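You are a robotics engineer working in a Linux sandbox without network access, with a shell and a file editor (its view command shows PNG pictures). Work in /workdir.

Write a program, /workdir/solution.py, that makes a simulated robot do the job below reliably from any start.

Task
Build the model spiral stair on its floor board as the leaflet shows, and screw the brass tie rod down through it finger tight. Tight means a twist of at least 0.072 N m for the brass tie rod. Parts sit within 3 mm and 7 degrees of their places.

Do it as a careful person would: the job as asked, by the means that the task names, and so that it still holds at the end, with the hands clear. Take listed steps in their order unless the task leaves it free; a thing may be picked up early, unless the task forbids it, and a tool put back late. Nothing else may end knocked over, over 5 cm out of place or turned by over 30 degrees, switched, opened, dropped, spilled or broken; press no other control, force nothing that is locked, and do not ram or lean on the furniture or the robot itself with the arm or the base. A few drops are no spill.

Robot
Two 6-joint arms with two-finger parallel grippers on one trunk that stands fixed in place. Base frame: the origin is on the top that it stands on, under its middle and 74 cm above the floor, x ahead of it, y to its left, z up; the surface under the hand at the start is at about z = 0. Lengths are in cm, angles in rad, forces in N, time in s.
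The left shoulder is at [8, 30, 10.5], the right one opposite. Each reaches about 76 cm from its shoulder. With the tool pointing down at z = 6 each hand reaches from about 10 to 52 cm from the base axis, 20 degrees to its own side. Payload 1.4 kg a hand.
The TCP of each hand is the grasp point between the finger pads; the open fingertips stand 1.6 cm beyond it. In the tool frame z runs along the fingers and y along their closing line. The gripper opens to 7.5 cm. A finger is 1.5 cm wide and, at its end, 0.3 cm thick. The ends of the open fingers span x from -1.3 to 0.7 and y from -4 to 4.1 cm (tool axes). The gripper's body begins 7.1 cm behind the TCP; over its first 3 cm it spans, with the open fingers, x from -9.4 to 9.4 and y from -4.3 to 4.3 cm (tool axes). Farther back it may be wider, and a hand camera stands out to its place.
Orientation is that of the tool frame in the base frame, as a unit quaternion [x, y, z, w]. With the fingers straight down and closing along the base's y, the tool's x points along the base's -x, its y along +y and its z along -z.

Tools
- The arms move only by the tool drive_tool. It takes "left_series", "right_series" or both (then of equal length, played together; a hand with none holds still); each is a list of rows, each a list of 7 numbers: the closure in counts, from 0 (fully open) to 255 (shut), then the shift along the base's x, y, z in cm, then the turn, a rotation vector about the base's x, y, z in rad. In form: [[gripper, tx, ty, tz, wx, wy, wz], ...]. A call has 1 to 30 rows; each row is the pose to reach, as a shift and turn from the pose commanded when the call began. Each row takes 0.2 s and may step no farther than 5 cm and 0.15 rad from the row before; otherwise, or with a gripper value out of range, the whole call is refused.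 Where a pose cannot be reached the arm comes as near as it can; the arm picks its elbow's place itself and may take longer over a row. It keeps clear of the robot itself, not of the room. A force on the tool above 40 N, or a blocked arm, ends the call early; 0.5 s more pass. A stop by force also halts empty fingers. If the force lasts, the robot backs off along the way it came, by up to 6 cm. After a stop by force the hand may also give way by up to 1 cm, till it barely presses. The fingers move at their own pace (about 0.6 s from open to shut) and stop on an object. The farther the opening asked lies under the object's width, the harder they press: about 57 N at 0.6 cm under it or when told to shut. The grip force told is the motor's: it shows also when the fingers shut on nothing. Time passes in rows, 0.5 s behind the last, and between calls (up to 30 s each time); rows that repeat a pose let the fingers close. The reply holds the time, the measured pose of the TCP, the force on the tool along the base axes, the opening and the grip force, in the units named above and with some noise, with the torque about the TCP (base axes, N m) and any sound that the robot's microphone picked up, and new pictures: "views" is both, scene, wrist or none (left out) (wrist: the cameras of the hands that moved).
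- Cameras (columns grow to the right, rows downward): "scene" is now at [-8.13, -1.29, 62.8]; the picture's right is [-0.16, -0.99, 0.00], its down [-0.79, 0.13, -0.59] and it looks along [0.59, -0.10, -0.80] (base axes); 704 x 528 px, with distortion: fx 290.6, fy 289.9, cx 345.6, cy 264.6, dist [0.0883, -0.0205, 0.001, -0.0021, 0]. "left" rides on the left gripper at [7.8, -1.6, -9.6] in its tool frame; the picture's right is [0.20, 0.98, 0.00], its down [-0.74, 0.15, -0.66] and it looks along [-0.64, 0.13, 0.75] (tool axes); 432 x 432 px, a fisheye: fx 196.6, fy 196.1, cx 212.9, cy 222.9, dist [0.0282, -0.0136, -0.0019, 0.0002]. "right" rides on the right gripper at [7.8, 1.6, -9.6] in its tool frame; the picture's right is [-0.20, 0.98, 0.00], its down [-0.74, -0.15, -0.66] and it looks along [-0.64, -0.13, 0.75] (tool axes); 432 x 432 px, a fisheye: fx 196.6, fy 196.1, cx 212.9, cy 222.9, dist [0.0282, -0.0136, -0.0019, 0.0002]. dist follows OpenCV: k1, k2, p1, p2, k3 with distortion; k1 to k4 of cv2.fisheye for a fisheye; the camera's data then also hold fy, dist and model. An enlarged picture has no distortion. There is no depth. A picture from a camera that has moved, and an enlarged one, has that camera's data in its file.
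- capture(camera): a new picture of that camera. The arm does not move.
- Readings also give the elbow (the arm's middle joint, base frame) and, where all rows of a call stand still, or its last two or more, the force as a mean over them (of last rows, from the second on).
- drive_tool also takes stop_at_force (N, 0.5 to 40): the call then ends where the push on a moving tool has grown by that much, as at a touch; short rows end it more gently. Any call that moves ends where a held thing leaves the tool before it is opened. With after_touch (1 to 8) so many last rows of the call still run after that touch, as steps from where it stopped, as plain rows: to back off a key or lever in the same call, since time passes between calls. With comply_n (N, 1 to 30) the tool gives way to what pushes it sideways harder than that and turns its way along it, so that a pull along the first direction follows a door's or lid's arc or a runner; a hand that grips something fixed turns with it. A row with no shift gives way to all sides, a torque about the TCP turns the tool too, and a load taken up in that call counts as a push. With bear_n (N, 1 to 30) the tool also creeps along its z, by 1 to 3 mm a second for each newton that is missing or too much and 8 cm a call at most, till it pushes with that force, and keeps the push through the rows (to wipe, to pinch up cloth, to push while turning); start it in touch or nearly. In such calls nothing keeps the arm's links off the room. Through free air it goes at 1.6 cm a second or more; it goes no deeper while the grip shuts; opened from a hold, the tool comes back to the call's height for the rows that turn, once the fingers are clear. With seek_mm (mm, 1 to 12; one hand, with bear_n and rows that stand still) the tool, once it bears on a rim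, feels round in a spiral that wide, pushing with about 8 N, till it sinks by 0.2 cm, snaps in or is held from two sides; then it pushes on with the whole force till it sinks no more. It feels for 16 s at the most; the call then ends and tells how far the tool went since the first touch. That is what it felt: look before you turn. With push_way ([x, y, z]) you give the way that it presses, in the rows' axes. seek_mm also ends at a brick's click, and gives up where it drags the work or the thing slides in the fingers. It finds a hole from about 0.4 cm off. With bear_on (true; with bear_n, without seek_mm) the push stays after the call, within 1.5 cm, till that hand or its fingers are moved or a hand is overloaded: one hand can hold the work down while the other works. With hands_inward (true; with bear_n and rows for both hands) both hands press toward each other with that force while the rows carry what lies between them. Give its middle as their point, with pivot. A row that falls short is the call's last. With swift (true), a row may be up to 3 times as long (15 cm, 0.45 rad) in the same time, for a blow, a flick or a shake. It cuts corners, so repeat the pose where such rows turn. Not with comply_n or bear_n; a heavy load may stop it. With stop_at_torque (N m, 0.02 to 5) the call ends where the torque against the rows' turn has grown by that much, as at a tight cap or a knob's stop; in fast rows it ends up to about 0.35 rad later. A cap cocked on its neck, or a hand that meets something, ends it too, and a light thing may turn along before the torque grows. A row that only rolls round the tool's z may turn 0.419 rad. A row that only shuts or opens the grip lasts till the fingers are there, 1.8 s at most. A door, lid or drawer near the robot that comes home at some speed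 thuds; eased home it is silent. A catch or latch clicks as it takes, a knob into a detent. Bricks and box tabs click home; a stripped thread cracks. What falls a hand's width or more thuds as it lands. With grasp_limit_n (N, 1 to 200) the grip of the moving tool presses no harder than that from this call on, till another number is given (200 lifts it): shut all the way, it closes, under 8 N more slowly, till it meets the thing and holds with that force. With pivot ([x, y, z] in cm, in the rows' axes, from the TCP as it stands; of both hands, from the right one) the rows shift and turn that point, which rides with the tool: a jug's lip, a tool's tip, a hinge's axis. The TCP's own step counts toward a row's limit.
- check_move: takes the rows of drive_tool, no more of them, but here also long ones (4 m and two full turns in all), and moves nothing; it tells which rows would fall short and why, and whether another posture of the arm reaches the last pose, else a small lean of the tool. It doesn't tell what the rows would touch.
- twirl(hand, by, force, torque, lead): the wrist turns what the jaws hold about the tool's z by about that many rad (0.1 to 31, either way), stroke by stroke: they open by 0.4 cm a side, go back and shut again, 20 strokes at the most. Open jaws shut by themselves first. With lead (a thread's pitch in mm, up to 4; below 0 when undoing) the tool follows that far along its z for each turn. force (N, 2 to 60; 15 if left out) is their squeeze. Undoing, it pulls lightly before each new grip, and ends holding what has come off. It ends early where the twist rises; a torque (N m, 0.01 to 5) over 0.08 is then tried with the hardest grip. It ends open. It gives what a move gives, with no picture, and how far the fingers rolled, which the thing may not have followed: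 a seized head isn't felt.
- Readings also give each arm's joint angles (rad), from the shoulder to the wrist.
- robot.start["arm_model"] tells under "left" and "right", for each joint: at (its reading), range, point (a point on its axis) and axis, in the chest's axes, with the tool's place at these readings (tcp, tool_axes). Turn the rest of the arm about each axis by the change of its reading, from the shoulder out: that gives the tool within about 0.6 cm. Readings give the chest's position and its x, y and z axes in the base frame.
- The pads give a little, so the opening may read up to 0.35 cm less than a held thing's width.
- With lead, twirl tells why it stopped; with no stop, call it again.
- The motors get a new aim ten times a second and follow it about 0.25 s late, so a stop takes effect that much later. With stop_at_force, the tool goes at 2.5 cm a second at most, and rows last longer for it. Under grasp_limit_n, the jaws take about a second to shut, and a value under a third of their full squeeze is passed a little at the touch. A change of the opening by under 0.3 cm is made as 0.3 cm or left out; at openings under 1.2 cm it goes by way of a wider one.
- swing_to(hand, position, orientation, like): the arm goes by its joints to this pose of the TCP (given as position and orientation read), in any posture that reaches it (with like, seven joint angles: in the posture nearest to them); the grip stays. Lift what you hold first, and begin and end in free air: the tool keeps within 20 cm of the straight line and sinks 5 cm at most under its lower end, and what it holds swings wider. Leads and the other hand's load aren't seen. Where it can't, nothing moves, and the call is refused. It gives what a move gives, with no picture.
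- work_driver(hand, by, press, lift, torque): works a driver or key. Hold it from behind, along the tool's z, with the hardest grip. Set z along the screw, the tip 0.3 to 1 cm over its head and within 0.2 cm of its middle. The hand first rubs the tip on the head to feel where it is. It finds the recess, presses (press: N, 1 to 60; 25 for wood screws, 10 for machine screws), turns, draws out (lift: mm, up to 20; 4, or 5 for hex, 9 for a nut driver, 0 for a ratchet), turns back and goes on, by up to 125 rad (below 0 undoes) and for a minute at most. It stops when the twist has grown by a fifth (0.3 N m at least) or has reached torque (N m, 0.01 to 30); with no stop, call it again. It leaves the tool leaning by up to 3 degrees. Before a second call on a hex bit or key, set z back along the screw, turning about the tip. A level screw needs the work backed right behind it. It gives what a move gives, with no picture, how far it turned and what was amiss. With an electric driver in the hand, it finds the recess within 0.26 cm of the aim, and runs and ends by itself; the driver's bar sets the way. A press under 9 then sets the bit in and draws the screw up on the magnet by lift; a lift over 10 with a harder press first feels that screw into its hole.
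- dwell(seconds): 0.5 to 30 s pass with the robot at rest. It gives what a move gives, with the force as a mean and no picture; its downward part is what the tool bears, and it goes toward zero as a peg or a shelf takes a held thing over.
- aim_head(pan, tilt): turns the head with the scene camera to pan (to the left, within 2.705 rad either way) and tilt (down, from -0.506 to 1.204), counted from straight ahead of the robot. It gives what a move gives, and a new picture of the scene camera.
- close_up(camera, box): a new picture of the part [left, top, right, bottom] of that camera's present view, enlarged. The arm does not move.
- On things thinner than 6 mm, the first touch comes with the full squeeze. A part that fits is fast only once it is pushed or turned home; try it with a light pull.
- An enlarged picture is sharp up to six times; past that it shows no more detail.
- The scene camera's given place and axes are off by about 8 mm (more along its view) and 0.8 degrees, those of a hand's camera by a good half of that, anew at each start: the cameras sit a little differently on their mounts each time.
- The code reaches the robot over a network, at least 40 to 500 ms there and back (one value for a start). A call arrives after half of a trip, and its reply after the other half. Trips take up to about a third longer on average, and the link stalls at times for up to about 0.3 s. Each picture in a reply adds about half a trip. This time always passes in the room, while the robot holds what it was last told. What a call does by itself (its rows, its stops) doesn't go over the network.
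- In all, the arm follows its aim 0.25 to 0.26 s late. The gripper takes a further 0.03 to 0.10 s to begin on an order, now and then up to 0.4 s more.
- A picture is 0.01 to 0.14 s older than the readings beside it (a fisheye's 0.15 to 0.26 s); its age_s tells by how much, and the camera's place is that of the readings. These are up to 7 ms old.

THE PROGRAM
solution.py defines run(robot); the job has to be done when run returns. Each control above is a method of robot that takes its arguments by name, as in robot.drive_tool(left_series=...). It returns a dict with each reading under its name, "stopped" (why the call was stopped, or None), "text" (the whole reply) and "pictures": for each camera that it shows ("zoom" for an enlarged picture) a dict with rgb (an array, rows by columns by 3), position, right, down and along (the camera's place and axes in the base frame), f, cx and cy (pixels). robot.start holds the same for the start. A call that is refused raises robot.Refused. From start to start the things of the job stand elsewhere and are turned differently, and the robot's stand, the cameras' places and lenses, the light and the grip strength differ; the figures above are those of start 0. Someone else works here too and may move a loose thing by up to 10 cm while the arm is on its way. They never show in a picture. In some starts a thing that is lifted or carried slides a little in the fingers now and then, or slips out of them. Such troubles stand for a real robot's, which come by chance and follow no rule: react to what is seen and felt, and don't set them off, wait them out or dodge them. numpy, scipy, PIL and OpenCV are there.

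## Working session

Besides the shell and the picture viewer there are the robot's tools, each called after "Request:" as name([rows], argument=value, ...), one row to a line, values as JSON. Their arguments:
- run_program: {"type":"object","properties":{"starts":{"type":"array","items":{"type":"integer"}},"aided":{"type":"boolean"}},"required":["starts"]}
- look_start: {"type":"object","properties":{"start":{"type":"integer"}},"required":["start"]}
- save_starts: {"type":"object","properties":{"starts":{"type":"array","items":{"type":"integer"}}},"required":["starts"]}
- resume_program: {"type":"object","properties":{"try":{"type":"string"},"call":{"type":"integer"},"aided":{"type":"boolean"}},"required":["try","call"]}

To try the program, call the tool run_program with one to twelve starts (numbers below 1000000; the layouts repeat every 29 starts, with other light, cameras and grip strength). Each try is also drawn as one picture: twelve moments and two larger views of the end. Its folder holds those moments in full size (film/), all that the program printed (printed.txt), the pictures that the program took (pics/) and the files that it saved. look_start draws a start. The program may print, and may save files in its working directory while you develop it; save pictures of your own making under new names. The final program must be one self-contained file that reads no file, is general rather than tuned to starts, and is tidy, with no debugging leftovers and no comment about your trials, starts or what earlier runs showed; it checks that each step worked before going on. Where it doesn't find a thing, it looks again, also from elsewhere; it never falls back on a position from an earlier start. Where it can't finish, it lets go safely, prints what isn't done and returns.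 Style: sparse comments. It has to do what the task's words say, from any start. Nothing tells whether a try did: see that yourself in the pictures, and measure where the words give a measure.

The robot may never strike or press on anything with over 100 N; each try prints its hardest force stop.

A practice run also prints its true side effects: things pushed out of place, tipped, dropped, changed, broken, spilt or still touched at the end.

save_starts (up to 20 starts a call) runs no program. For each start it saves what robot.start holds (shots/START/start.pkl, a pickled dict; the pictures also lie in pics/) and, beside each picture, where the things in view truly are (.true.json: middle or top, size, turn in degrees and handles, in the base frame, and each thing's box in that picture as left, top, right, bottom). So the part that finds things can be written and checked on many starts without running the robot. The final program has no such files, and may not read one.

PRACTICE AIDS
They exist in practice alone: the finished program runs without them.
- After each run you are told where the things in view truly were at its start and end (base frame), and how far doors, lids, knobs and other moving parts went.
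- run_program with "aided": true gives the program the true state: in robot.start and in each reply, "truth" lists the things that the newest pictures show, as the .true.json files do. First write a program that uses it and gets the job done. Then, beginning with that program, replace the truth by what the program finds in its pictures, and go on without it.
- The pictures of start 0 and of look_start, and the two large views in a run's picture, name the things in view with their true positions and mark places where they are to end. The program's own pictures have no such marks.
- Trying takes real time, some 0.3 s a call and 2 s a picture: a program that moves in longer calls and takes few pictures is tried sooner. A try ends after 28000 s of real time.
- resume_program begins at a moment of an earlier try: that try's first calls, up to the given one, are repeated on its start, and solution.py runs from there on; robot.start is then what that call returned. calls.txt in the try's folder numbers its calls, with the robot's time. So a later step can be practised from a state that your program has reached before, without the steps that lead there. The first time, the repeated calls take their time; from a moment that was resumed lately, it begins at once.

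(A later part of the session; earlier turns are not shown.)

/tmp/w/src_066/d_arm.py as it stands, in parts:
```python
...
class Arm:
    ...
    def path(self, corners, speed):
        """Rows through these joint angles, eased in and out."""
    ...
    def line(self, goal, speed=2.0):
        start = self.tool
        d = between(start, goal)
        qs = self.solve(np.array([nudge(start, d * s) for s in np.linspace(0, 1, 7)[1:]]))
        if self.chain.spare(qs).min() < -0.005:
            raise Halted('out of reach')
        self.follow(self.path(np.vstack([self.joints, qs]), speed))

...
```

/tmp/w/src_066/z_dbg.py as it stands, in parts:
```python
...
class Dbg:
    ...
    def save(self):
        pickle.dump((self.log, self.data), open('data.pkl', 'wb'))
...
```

View /tmp/w/setb067.png

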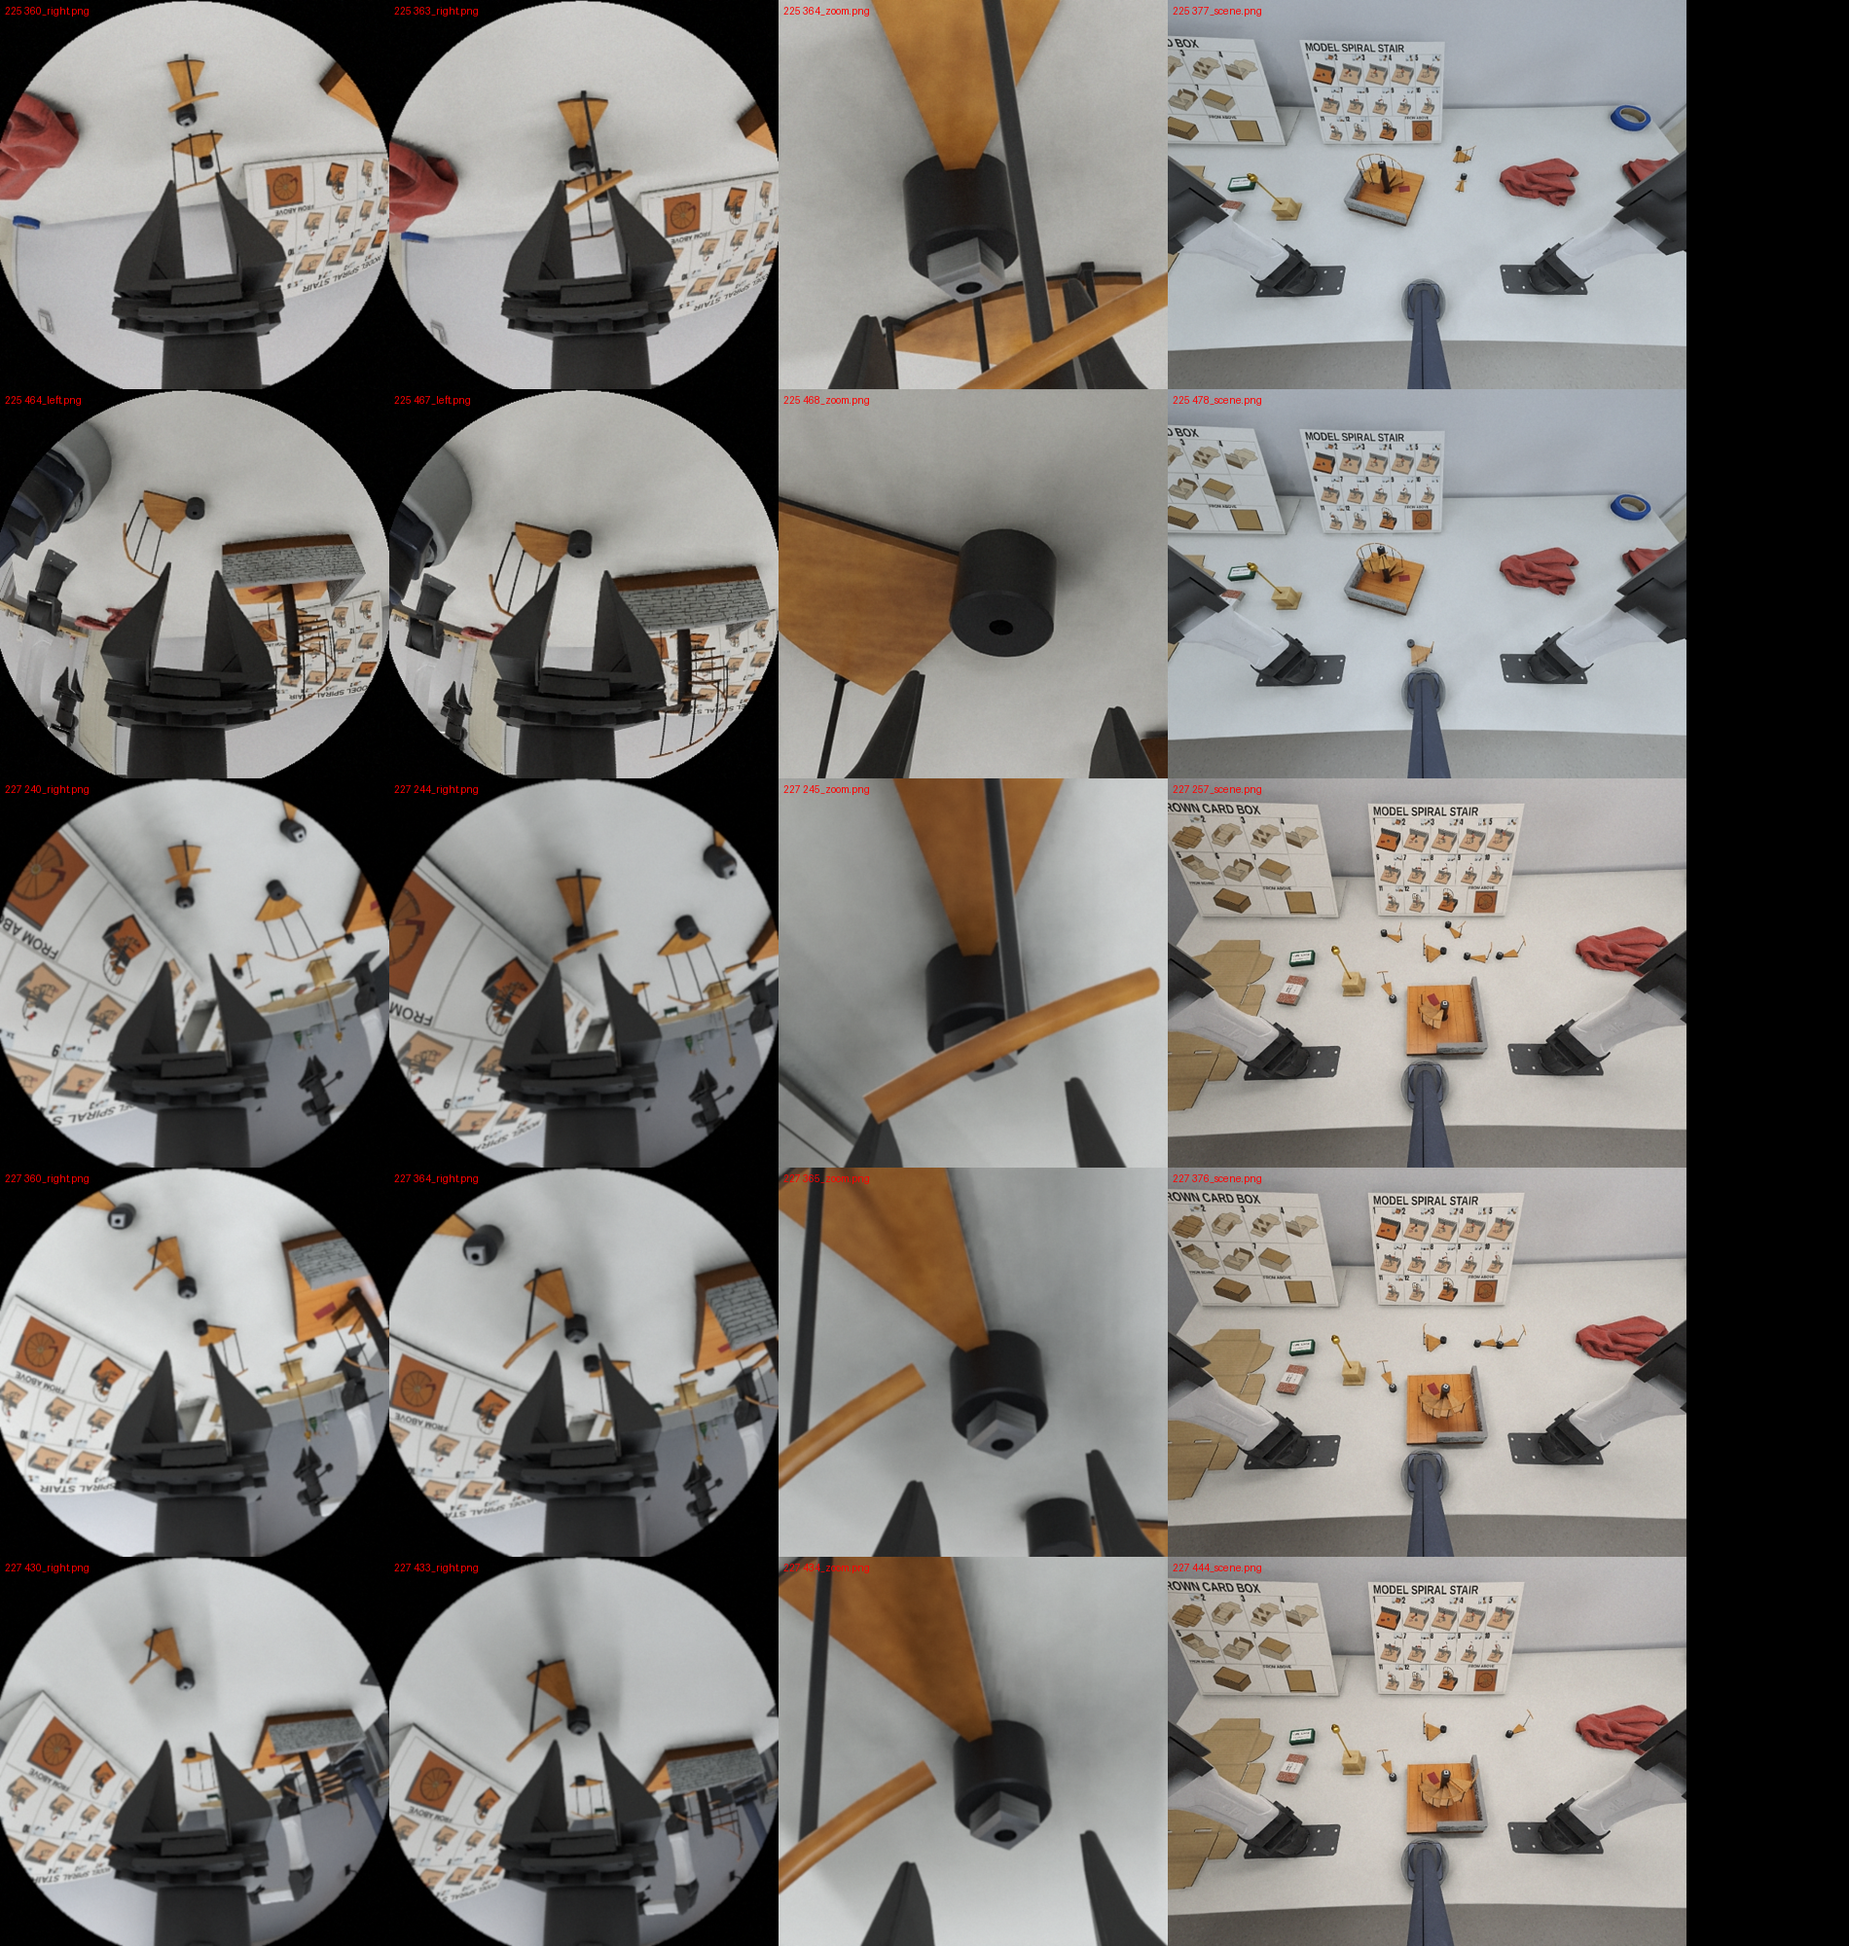

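View /tmp/w/rep214.png

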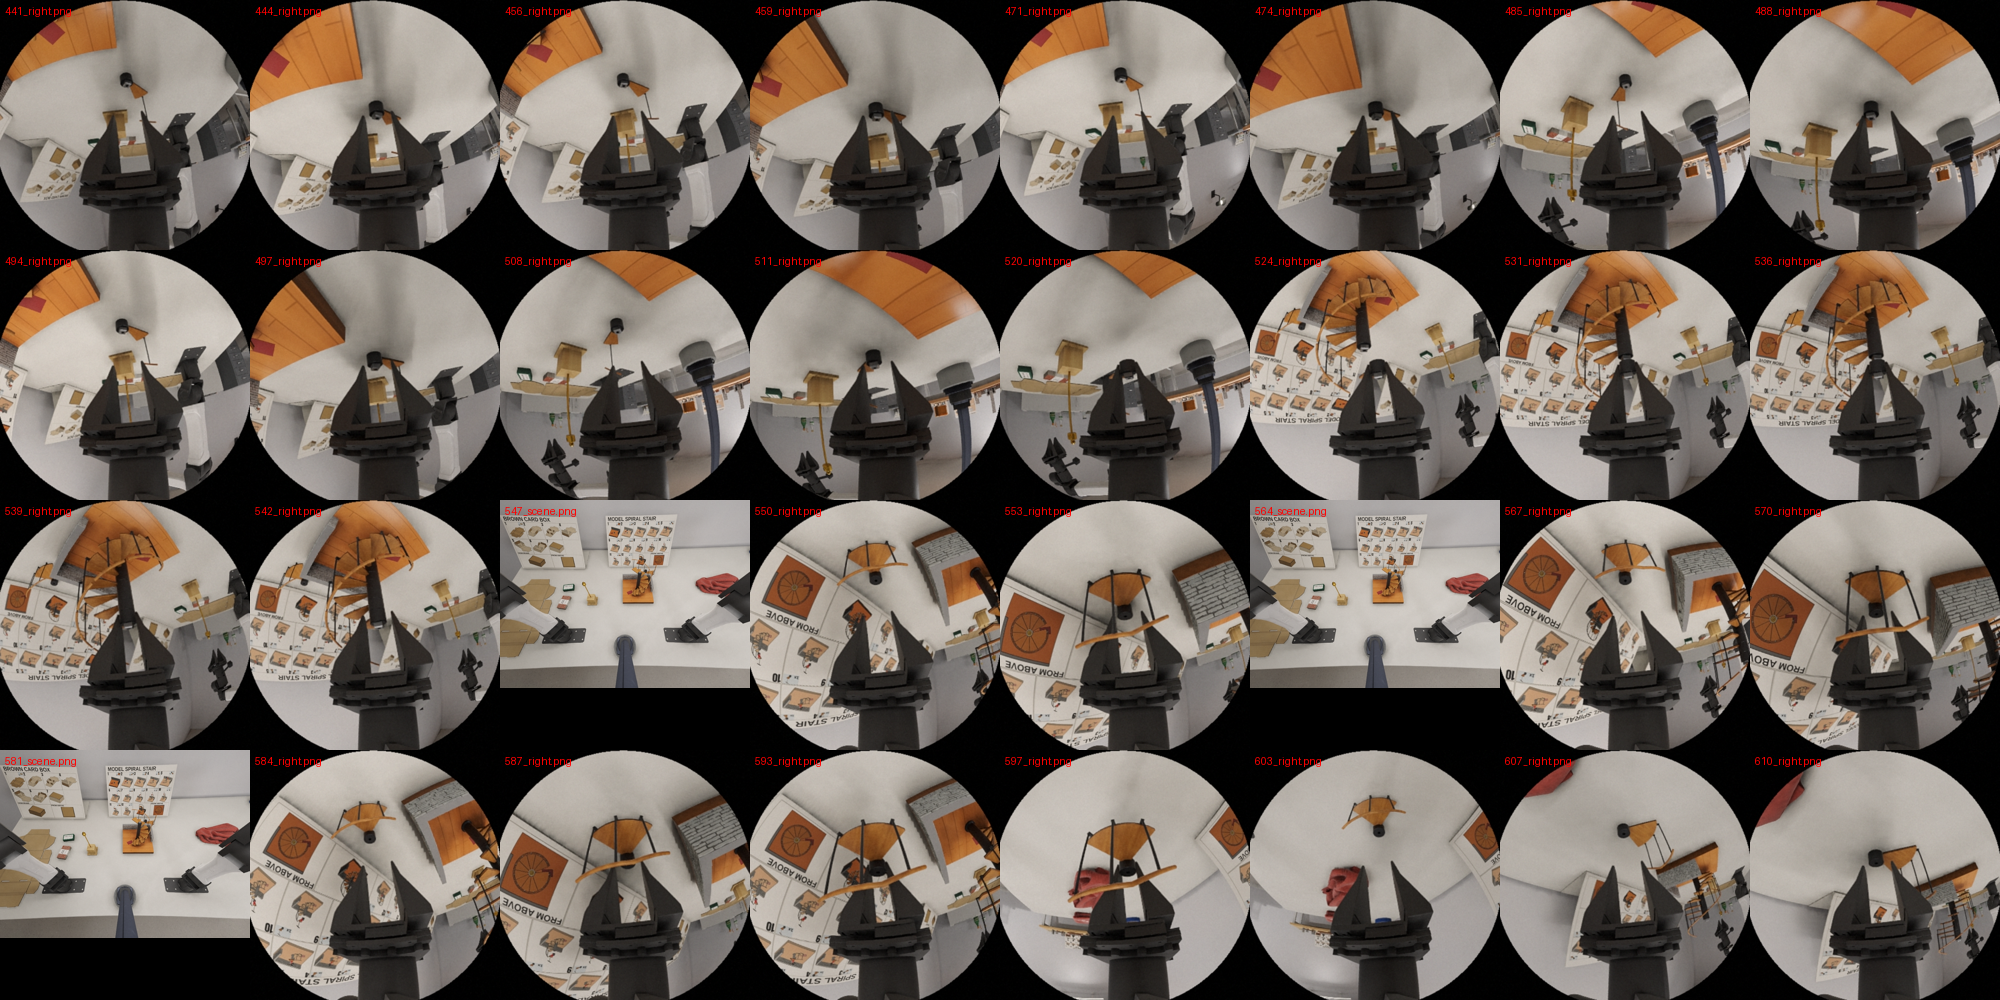

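```bash
cd /workdir; python3 - <<'E'
import glob,os
from PIL import Image, ImageDraw
def scenes(st): return sorted(glob.glob(f'runs/067_start{st}/pics/*_scene.png'),key=lambda p:int(os.path.basename(p).split('_')[0]))
W=Image.new('RGB',(5*400,2*400))
for r,(st,box) in enumerate(((225,(290,170,490,420)),(227,(300,170,520,390)))):
    fs=scenes(st)[2:]
    print(fs)
    for k,f in enumerate(fs[:5]):
        im=Image.open(f).convert('RGB').crop(box); s=400/max(im.size); im=im.resize((int(im.size[0]*s),int(im.size[1]*s)),Image.LANCZOS)
        d=ImageDraw.Draw(im)
        for g in range(0,400,50): d.line([(g,0),(g,400)],fill=(0,120,255),width=1); d.line([(0,g),(400,g)],fill=(0,120,255),width=1)
        d.text((5,5),f'{st} {os.path.basename(f)}',fill='red')
        W.paste(im,(400*k,400*r))
W.save('/tmp/w/shift067.png')
E
python3 - <<'E'
import re
for st in (225,227):
    L=[l.split() for l in open(f'/workdir/runs/067_start{st}/calls.txt')]
    for i,l in enumerate(L):
        if l[3]=='capture' and all(x[3]=='close_up' for x in L[i+1:i+10]) and 30<i<len(L)-30 and float(l[1])<700:
            print(st,' '.join(f'{x[0]}:{x[1]}:{x[3][:5]}' for x in L[i-16:i+1])); print()
E
```

```text
['runs/067_start225/pics/020_scene.png', 'runs/067_start225/pics/377_scene.png', 'runs/067_start225/pics/430_scene.png', 'runs/067_start225/pics/478_scene.png', 'runs/067_start225/pics/799_scene.png']
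['runs/067_start227/pics/019_scene.png', 'runs/067_start227/pics/257_scene.png', 'runs/067_start227/pics/376_scene.png', 'runs/067_start227/pics/444_scene.png', 'runs/067_start227/pics/901_scene.png']
225 320:428.8:captu 321:429.3:check 322:431.6:drive 323:431.7:captu 324:431.9:close 325:434.5:drive 326:436.0:drive 327:437.4:drive 328:438.9:drive 329:440.0:drive 330:441.9:drive 331:442.8:swing 332:443.8:drive 333:445.9:drive 334:446.0:check 335:450.7:drive 336:450.8:captu

225 417:563.3:check 418:569.9:drive 419:570.0:captu 420:570.5:check 421:572.7:drive 422:572.9:captu 423:573.1:close 424:575.7:drive 425:577.2:drive 426:578.2:drive 427:580.8:drive 428:581.7:swing 429:582.7:drive 430:584.8:drive 431:585.0:check 432:591.5:drive 433:591.6:captu

227 208:321.6:drive 209:321.8:captu 210:322.7:check 211:325.1:drive 212:325.3:captu 213:325.6:close 214:328.3:drive 215:329.8:drive 216:331.4:drive 217:332.5:drive 218:335.3:drive 219:336.2:swing 220:337.5:drive 221:339.6:drive 222:339.8:check 223:346.1:drive 224:346.3:captu

227 321:476.7:drive 322:476.9:captu 323:477.4:check 324:479.8:drive 325:480.0:captu 326:480.3:close 327:483.1:drive 328:484.6:drive 329:486.1:drive 330:487.2:drive 331:489.9:drive 332:491.0:swing 333:492.5:drive 334:494.9:drive 335:495.1:check 336:501.2:drive 337:501.4:captu

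227 387:557.3:check 388:561.9:drive 389:562.1:captu 390:562.6:check 391:564.9:drive 392:565.1:captu 393:565.5:close 394:568.2:drive 395:569.3:drive 396:572.0:drive 397:572.9:swing 398:574.7:drive 399:577.0:drive 400:577.2:check 401:584.0:drive 402:584.9:drive 403:585.1:captu
```

View /tmp/w/shift067.png

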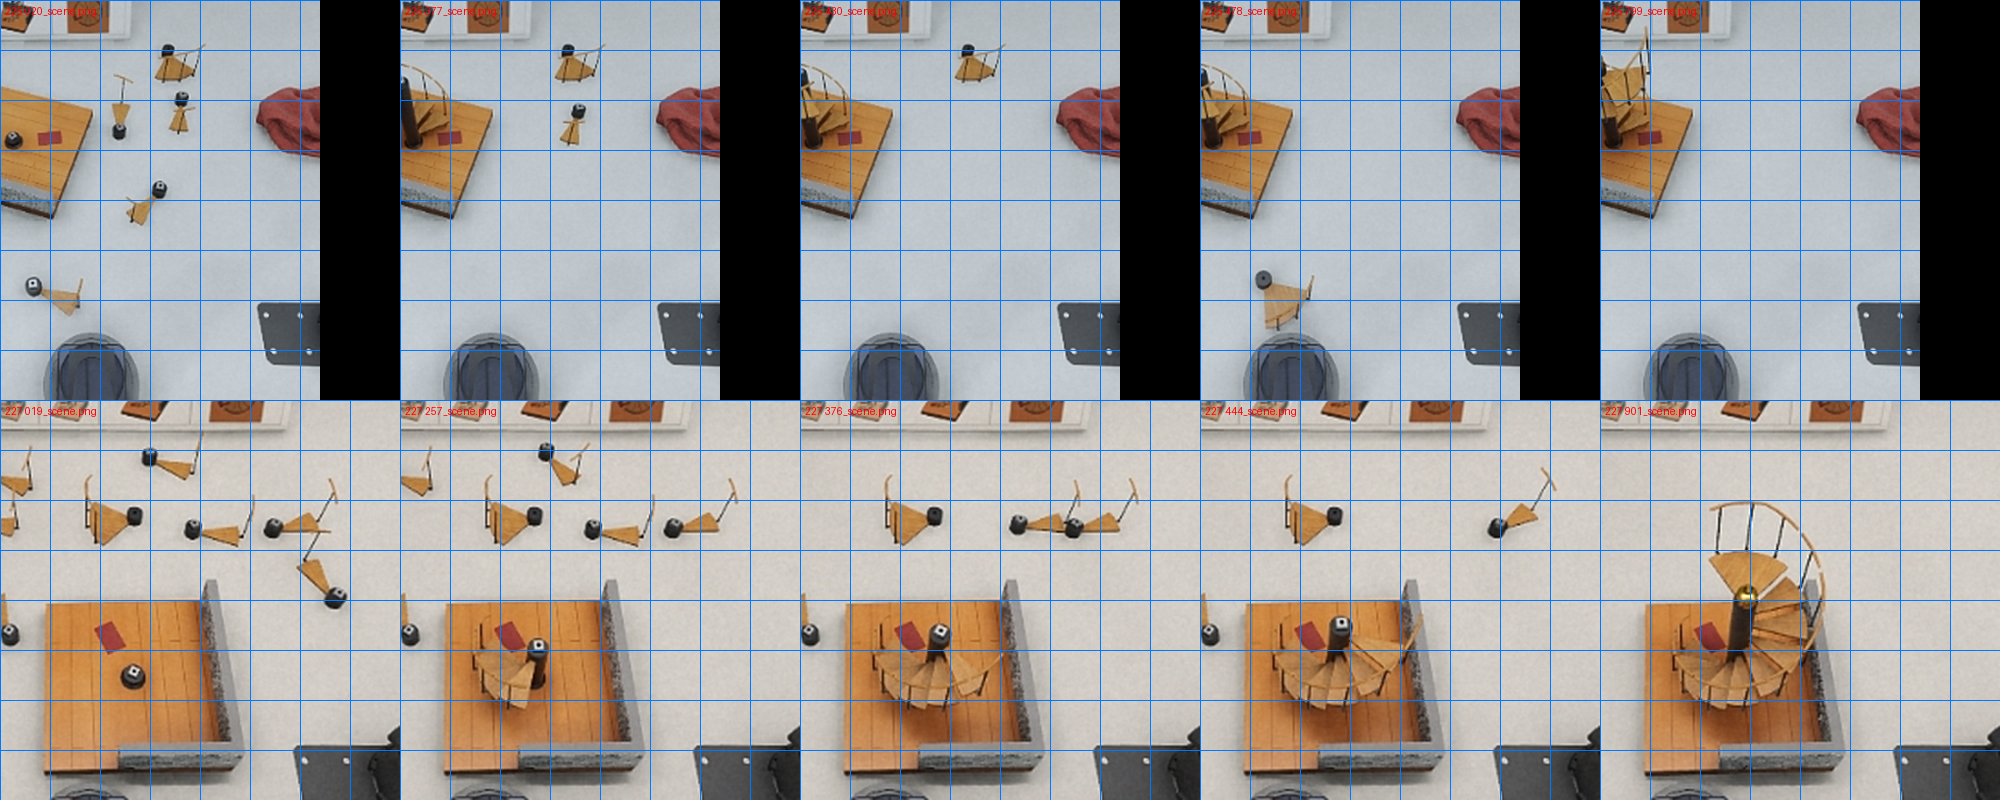

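```bash
cd /workdir; cmp solution.py /tmp/w/final_066.py && cp solution.py /workdir/dev/final_066.py && cat > solution.py <<'E'
def run(robot):
    print(robot.start['stopped'])
    print(robot.start['text'][:1500])
E
```

```text
(no output)
```

Request:
resume_program(try="runs/067_start227", call=218)

```text
start 227: the program ran to its end; ended at 335 s after 0 calls; force stops 0; side effects: none; picture: runs/068_start227/film.png
truly, at the start (base frame, cm): stair floor board middle [15.8, -4.7, 3.2], turned -179.0 degrees; stair tread middle [26.0, 26.5, 3.3], turned 155.0 degrees; stair tread middle [36.0, -25.2, 3.3], turned -75.0 degrees; stair tread middle [35.4, 23.0, 3.3], turned 88.0 degrees; stair tread middle [35.0, -15.7, 3.3], turned -97.0 degrees; stair tread middle [36.8, 11.5, 3.3], turned -99.0 degrees; stair tread middle [46.1, -11.0, 3.3], turned -113.0 degrees; stair tread middle [43.7, 9.8, 3.3], turned -112.0 degrees; stair tread middle [28.1, -26.9, 3.3], turned 20.0 degrees; stair tread middle [23.8, 9.3, 3.3], turned 25.0 degrees; stair landing middle [36.3, -3.2, 3.4], turned 75.0 degrees; brass tie rod middle [25.4, 19.1, 9.6], turned 90.0 degrees; fire log pack middle [35.0, 35.0, 0.9], turned -82.0 degrees; brick panel pack middle [24.5, 35.0, 0.8], turned -10.0 degrees; brown card box right lid wing middle [32.5, 45.9, 0.2], turned to 0.0 degrees (shut 90.0, open 0.0); brown card box right back ear middle [23.8, 44.8, 0.2], turned to 0.0 degrees (shut 90.0, open 0.0)
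truly, at the end (base frame, cm): stair floor board middle [15.8, -4.7, 3.2], turned -179.0 degrees; stair tread middle [17.0, -2.5, 6.5], turned 61.0 degrees; stair tread middle [36.0, -25.2, 3.3], turned -75.0 degrees; stair tread middle [14.5, -2.5, 9.5], turned 121.0 degrees; stair tread middle [35.0, -15.7, 3.3], turned -97.0 degrees; stair tread middle [13.5, -3.5, 11.0], turned 151.0 degrees; stair tread middle [45.9, -9.7, 3.3], turned -145.0 degrees; stair tread middle [43.7, 9.8, 3.3], turned -112.0 degrees; stair tread middle [15.7, -2.1, 8.0], turned 91.0 degrees; stair tread middle [23.8, 9.3, 3.3], turned 25.0 degrees; stair landing middle [36.3, -3.2, 3.4], turned 75.0 degrees; brass tie rod middle [25.4, 19.1, 9.6], turned 90.0 degrees; leaflet middle [61.8, -6.5, 13.3], turned -91.0 degrees; brown card box back wall middle [23.8, 55.0, 0.2], turned to -0.0 degrees (shut 90.0, open 0.0); brown card box right back ear middle [23.8, 44.8, 0.2], turned to 0.0 degrees (shut 90.0, open 0.0); brown card box middle [14.8, 55.0, 0.2], turned -90.0 degrees
truly, parts that move: brown card box right lid wing turns from 90 (shut) to 0 (open) degrees: 0 at the start, 0 to 0 on the way, 0 at the end; brown card box right back ear turns from 90 (shut) to 0 (open) degrees: 0 at the start, 0 to 0 on the way, 0 at the end; brown card box back wall turns from 90 (shut) to 0 (open) degrees: -0 at the start, -0 to -0 on the way, -0 at the end; brown card box lid turns from 90 (shut) to 0 (open) degrees: -0 at the start, -0 to -0 on the way, -0 at the end
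stopped in row 7 (right hand): the held thing left the tool; the commanded pose is now the measured one
t: 335.3
left_position: [22.79, 53.53, 25.15]
left_orientation: [-0.446, 0.866, 0.104, 0.202]
left_contact_force: [-0.3, -0.1, -0.2]
left_wrist_torque: [-0.02, -0.03, 0.01]
left_finger_gap: 3.31
left_gripper_force: 0.0
left_joint angles: [-0.949, -0.08, 0.0, 1.405, 1.358, 1.573, 0.002]
left_elbow: [5.9, 29.9, 36.8]
right_position: [46.87, -8.89, 8.91]
right_orientation: [-0.605, 0.771, 0.117, 0.158]
right_contact_force: [0.1, 0.6, 0.6]
right_wrist_torque: [-0.04, 0.04, 0.02]
right_finger_gap: 0.0
right_gripper_force: 38.3
right_joint angles: [0.44, 0.611, 0.0, 1.161, 1.101, 1.272, -0.85]
right_elbow: [21.51, -22.71, 32.11]
right joints allow a turn about the tool's z of: [2.967, -1.222]
chest position: [-0.01, -0.01, 10.5]
chest axes: [[1.0, 0.0, 0.0], [0.0, 1.0, 0.0], [0.0, 0.0, 1.0]]
head pan, tilt: [0.0, 1.0]
stopped in row 7 (right hand): the held thing left the tool; the commanded pose is now the measured one
```

Request:
resume_program(try="runs/067_start225", call=330)

```text
start 225: the program ran to its end; ended at 442 s after 0 calls; force stops 0; side effects: none; picture: runs/069_start225/film.png
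truly, at the start (base frame, cm): stair floor board middle [31.6, 10.7, 3.2], turned 72.0 degrees; stair tread middle [21.3, 29.7, 3.3], turned 51.0 degrees; stair tread middle [10.2, 4.5, 3.3], turned -113.0 degrees; stair tread middle [36.8, -4.7, 3.3], turned -6.0 degrees; stair tread middle [22.5, -7.8, 3.3], turned 138.0 degrees; stair tread middle [44.5, 32.0, 3.3], turned 167.0 degrees; stair tread middle [11.7, 16.4, 3.3], turned -142.0 degrees; stair tread middle [46.6, 26.0, 3.3], turned 174.0 degrees; stair tread middle [37.7, -13.8, 3.3], turned 170.0 degrees; stair tread middle [23.8, 46.8, 3.3], turned 176.0 degrees; stair landing middle [47.2, -14.3, 3.4], turned 169.0 degrees; brass tie rod middle [25.4, 39.1, 9.6], turned 90.0 degrees; red doll t-shirt middle [35.8, -37.8, 2.0], its own corners (two of the hem, then the upper outer ends) [[31.4, -35.7, 0.1], [34.6, -36.1, 0.2], [29.6, -34.8, 0.3], [38.9, -43.2, 0.1]], the middle of its top edge [36.6, -30.9, 0.2], 28% lying open; leaflet middle [62.5, 14.2, 13.3], turned -89.0 degrees; fire log pack middle [35.0, 55.0, 0.9], turned -82.0 degrees; brick panel pack middle [24.5, 55.0, 0.8], turned -10.0 degrees
truly, at the end (base frame, cm): stair floor board middle [31.6, 10.7, 3.2], turned 72.0 degrees; stair tread middle [33.5, 12.5, 10.9], turned 42.0 degrees; stair tread middle [34.1, 10.0, 8.0], turned -18.0 degrees; stair tread middle [34.1, 11.3, 9.5], turned 12.0 degrees; stair tread middle [32.4, 13.2, 12.4], turned 72.0 degrees; stair tread middle [29.2, 11.6, 16.9], turned 162.0 degrees; stair tread middle [33.4, 8.8, 6.5], turned -48.0 degrees; stair tread middle [29.9, 12.7, 15.4], turned 132.0 degrees; stair tread middle [35.5, -12.7, 3.3], turned 161.0 degrees; stair tread middle [31.0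, 13.3, 13.9], turned 102.0 degrees; stair landing middle [47.2, -14.3, 3.4], turned 169.0 degrees; brass tie rod middle [25.4, 39.1, 9.6], turned 90.0 degrees; brick panel pack middle [24.5, 55.0, 0.8], turned -10.0 degrees; red doll t-shirt middle [35.8, -37.8, 2.0], its own corners (two of the hem, then the upper outer ends) [[31.4, -35.7, 0.1], [34.6, -36.1, 0.2], [29.6, -34.8, 0.3], [38.9, -43.2, 0.1]], the middle of its top edge [36.6, -30.9, 0.2], 28% lying open; fire log pack middle [35.0, 55.0, 0.9], turned -82.0 degrees; brown card box right back ear middle [23.8, 64.8, 0.2], turned to 0.0 degrees (shut 90.0, open 0.0)
truly, parts that move: brown card box right back ear turns from 90 (shut) to 0 (open) degrees: 0 at the start, 0 to 0 on the way, 0 at the end; brown card box right side turns from 90 (shut) to 0 (open) degrees: -0 at the start, -0 to -0 on the way, -0 at the end; brown card box right lid wing turns from 90 (shut) to 0 (open) degrees: 0 at the start, 0 to 0 on the way, 0 at the end
stopped in row 7 (right hand): the held thing left the tool; the commanded pose is now the measured one
t: 441.9
left_position: [22.89, 53.67, 25.01]
left_orientation: [-0.446, 0.866, 0.104, 0.2]
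left_contact_force: [0.1, 1.1, 0.9]
left_wrist_torque: [0.01, 0.0, -0.03]
left_finger_gap: 3.31
left_gripper_force: 0.0
left_joint angles: [-0.949, -0.07, 0.0, 1.398, 1.36, 1.574, 0.002]
left_elbow: [6.08, 30.1, 36.8]
right_position: [39.8, -14.17, 9.68]
right_orientation: [0.021, 0.959, 0.017, 0.281]
right_contact_force: [0.3, 0.2, -2.7]
right_wrist_torque: [0.03, -0.04, 0.03]
right_finger_gap: 0.04
right_gripper_force: 0.1
right_joint angles: [0.492, 0.068, 0.0, 1.918, 0.632, 1.81, 0.471]
right_elbow: [9.4, -28.2, 36.81]
right joints allow a turn about the tool's z of: [1.571, -2.618]
chest position: [-0.03, 0.02, 10.5]
chest axes: [[1.0, 0.0, 0.0], [0.0, 1.0, 0.0], [0.0, 0.0, 1.0]]
head pan, tilt: [0.0, 1.0]
stopped in row 7 (right hand): the held thing left the tool; the commanded pose is now the measured one
```

```bash
cd /workdir; cp /tmp/w/final_066.py solution.py; cmp solution.py runs/067_start227/solution.py && echo restored; for d in $(ls -dt runs/* | head -2); do echo == $d; cat $d/printed.txt; done
```

```text
restored
== runs/069_start225
stopped in row 7 (right hand): the held thing left the tool; the commanded pose is now the measured one
t: 441.9
left_position: [22.89, 53.67, 25.01]
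left_orientation: [-0.446, 0.866, 0.104, 0.2]
left_contact_force: [0.1, 1.1, 0.9]
left_wrist_torque: [0.01, 0.0, -0.03]
left_finger_gap: 3.31
left_gripper_force: 0.0
left_joint angles: [-0.949, -0.07, 0.0, 1.398, 1.36, 1.574, 0.002]
left_elbow: [6.08, 30.1, 36.8]
right_position: [39.8, -14.17, 9.68]
right_orientation: [0.021, 0.959, 0.017, 0.281]
right_contact_force: [0.3, 0.2, -2.7]
right_wrist_torque: [0.03, -0.04, 0.03]
right_finger_gap: 0.04
right_gripper_force: 0.1
right_joint angles: [0.492, 0.068, 0.0, 1.918, 0.632, 1.81, 0.471]
right_elbow: [9.4, -28.2, 36.81]
right joints allow a turn about the tool's z of: [1.571, -2.618]
chest position: [-0.03, 0.02, 10.5]
chest axes: [[1.0, 0.0, 0.0], [0.0, 1.0, 0.0], [0.0, 0.0, 1.0]]
head pan, tilt: [0.0, 1.0]
stopped in row 7 (right hand): the held thing left the tool; the commanded pose is now the measured one
== runs/068_start227
stopped in row 7 (right hand): the held thing left the tool; the commanded pose is now the measured one
t: 335.3
left_position: [22.79, 53.53, 25.15]
left_orientation: [-0.446, 0.866, 0.104, 0.202]
left_contact_force: [-0.3, -0.1, -0.2]
left_wrist_torque: [-0.02, -0.03, 0.01]
left_finger_gap: 3.31
left_gripper_force: 0.0
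left_joint angles: [-0.949, -0.08, 0.0, 1.405, 1.358, 1.573, 0.002]
left_elbow: [5.9, 29.9, 36.8]
right_position: [46.87, -8.89, 8.91]
right_orientation: [-0.605, 0.771, 0.117, 0.158]
right_contact_force: [0.1, 0.6, 0.6]
right_wrist_torque: [-0.04, 0.04, 0.02]
right_finger_gap: 0.0
right_gripper_force: 38.3
right_joint angles: [0.44, 0.611, 0.0, 1.161, 1.101, 1.272, -0.85]
right_elbow: [21.51, -22.71, 32.11]
right joints allow a turn about the tool's z of: [2.967, -1.222]
chest position: [-0.01, -0.01, 10.5]
chest axes: [[1.0, 0.0, 0.0], [0.0, 1.0, 0.0], [0.0, 0.0, 1.0]]
head pan, tilt: [0.0, 1.0]
stopped in row 7 (right hand): the held thing left the tool; the commanded pose is now the measured one
```

```bash
cd /workdir; for d in runs/066_start* runs/067_start*; do cmp -s solution.py $d/solution.py && echo -n "same " || echo -n "DIFF:$d "; done; echo; python3 -m py_compile solution.py && wc -l solution.py; echo '-- imports'; grep -nE '^(import|from) ' solution.py; echo '-- file access, prints, debug'; grep -nE 'open\(|pickle|np\.load|imread|imwrite|truth|print\(|#D|log\(' solution.py; echo '-- comments about trials'; grep -niE '(#|""").*\b(trial|start [0-9]|earlier run|debug|todo)' solution.py; tail -9 solution.py
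```

```text
same same same same same same same same same same same same 
2762 solution.py
-- imports
2:import collections
3:import contextlib
4:import copy
5:import functools
6:import itertools
7:import math
9:import cv2
10:import numpy as np
11:from scipy.optimize import linear_sum_assignment
12:from scipy.sparse.csgraph import dijkstra
13:from scipy.spatial import ConvexHull
14:from scipy.spatial.distance import cdist
15:from scipy.spatial.transform import Rotation
-- file access, prints, debug
344:    for span in np.geomspace(max(reach, finest), finest, 2 + max(0, int(math.log(reach / finest) / 0.6))):
2762:        print(f'Not done ({trouble}): {len(world.stack)} of {TREADS + 1} parts are stacked, and the tie rod is {rod}.')
-- comments about trials

def run(robot):
    builder = Builder(robot)
    trouble = builder.work()
    builder.withdraw()
    if trouble:
        world = builder.world
        rod = 'tight' if world.tight else 'not tight' if world.threaded else 'not in the column'
        print(f'Not done ({trouble}): {len(world.stack)} of {TREADS + 1} parts are stacked, and the tie rod is {rod}.')
```

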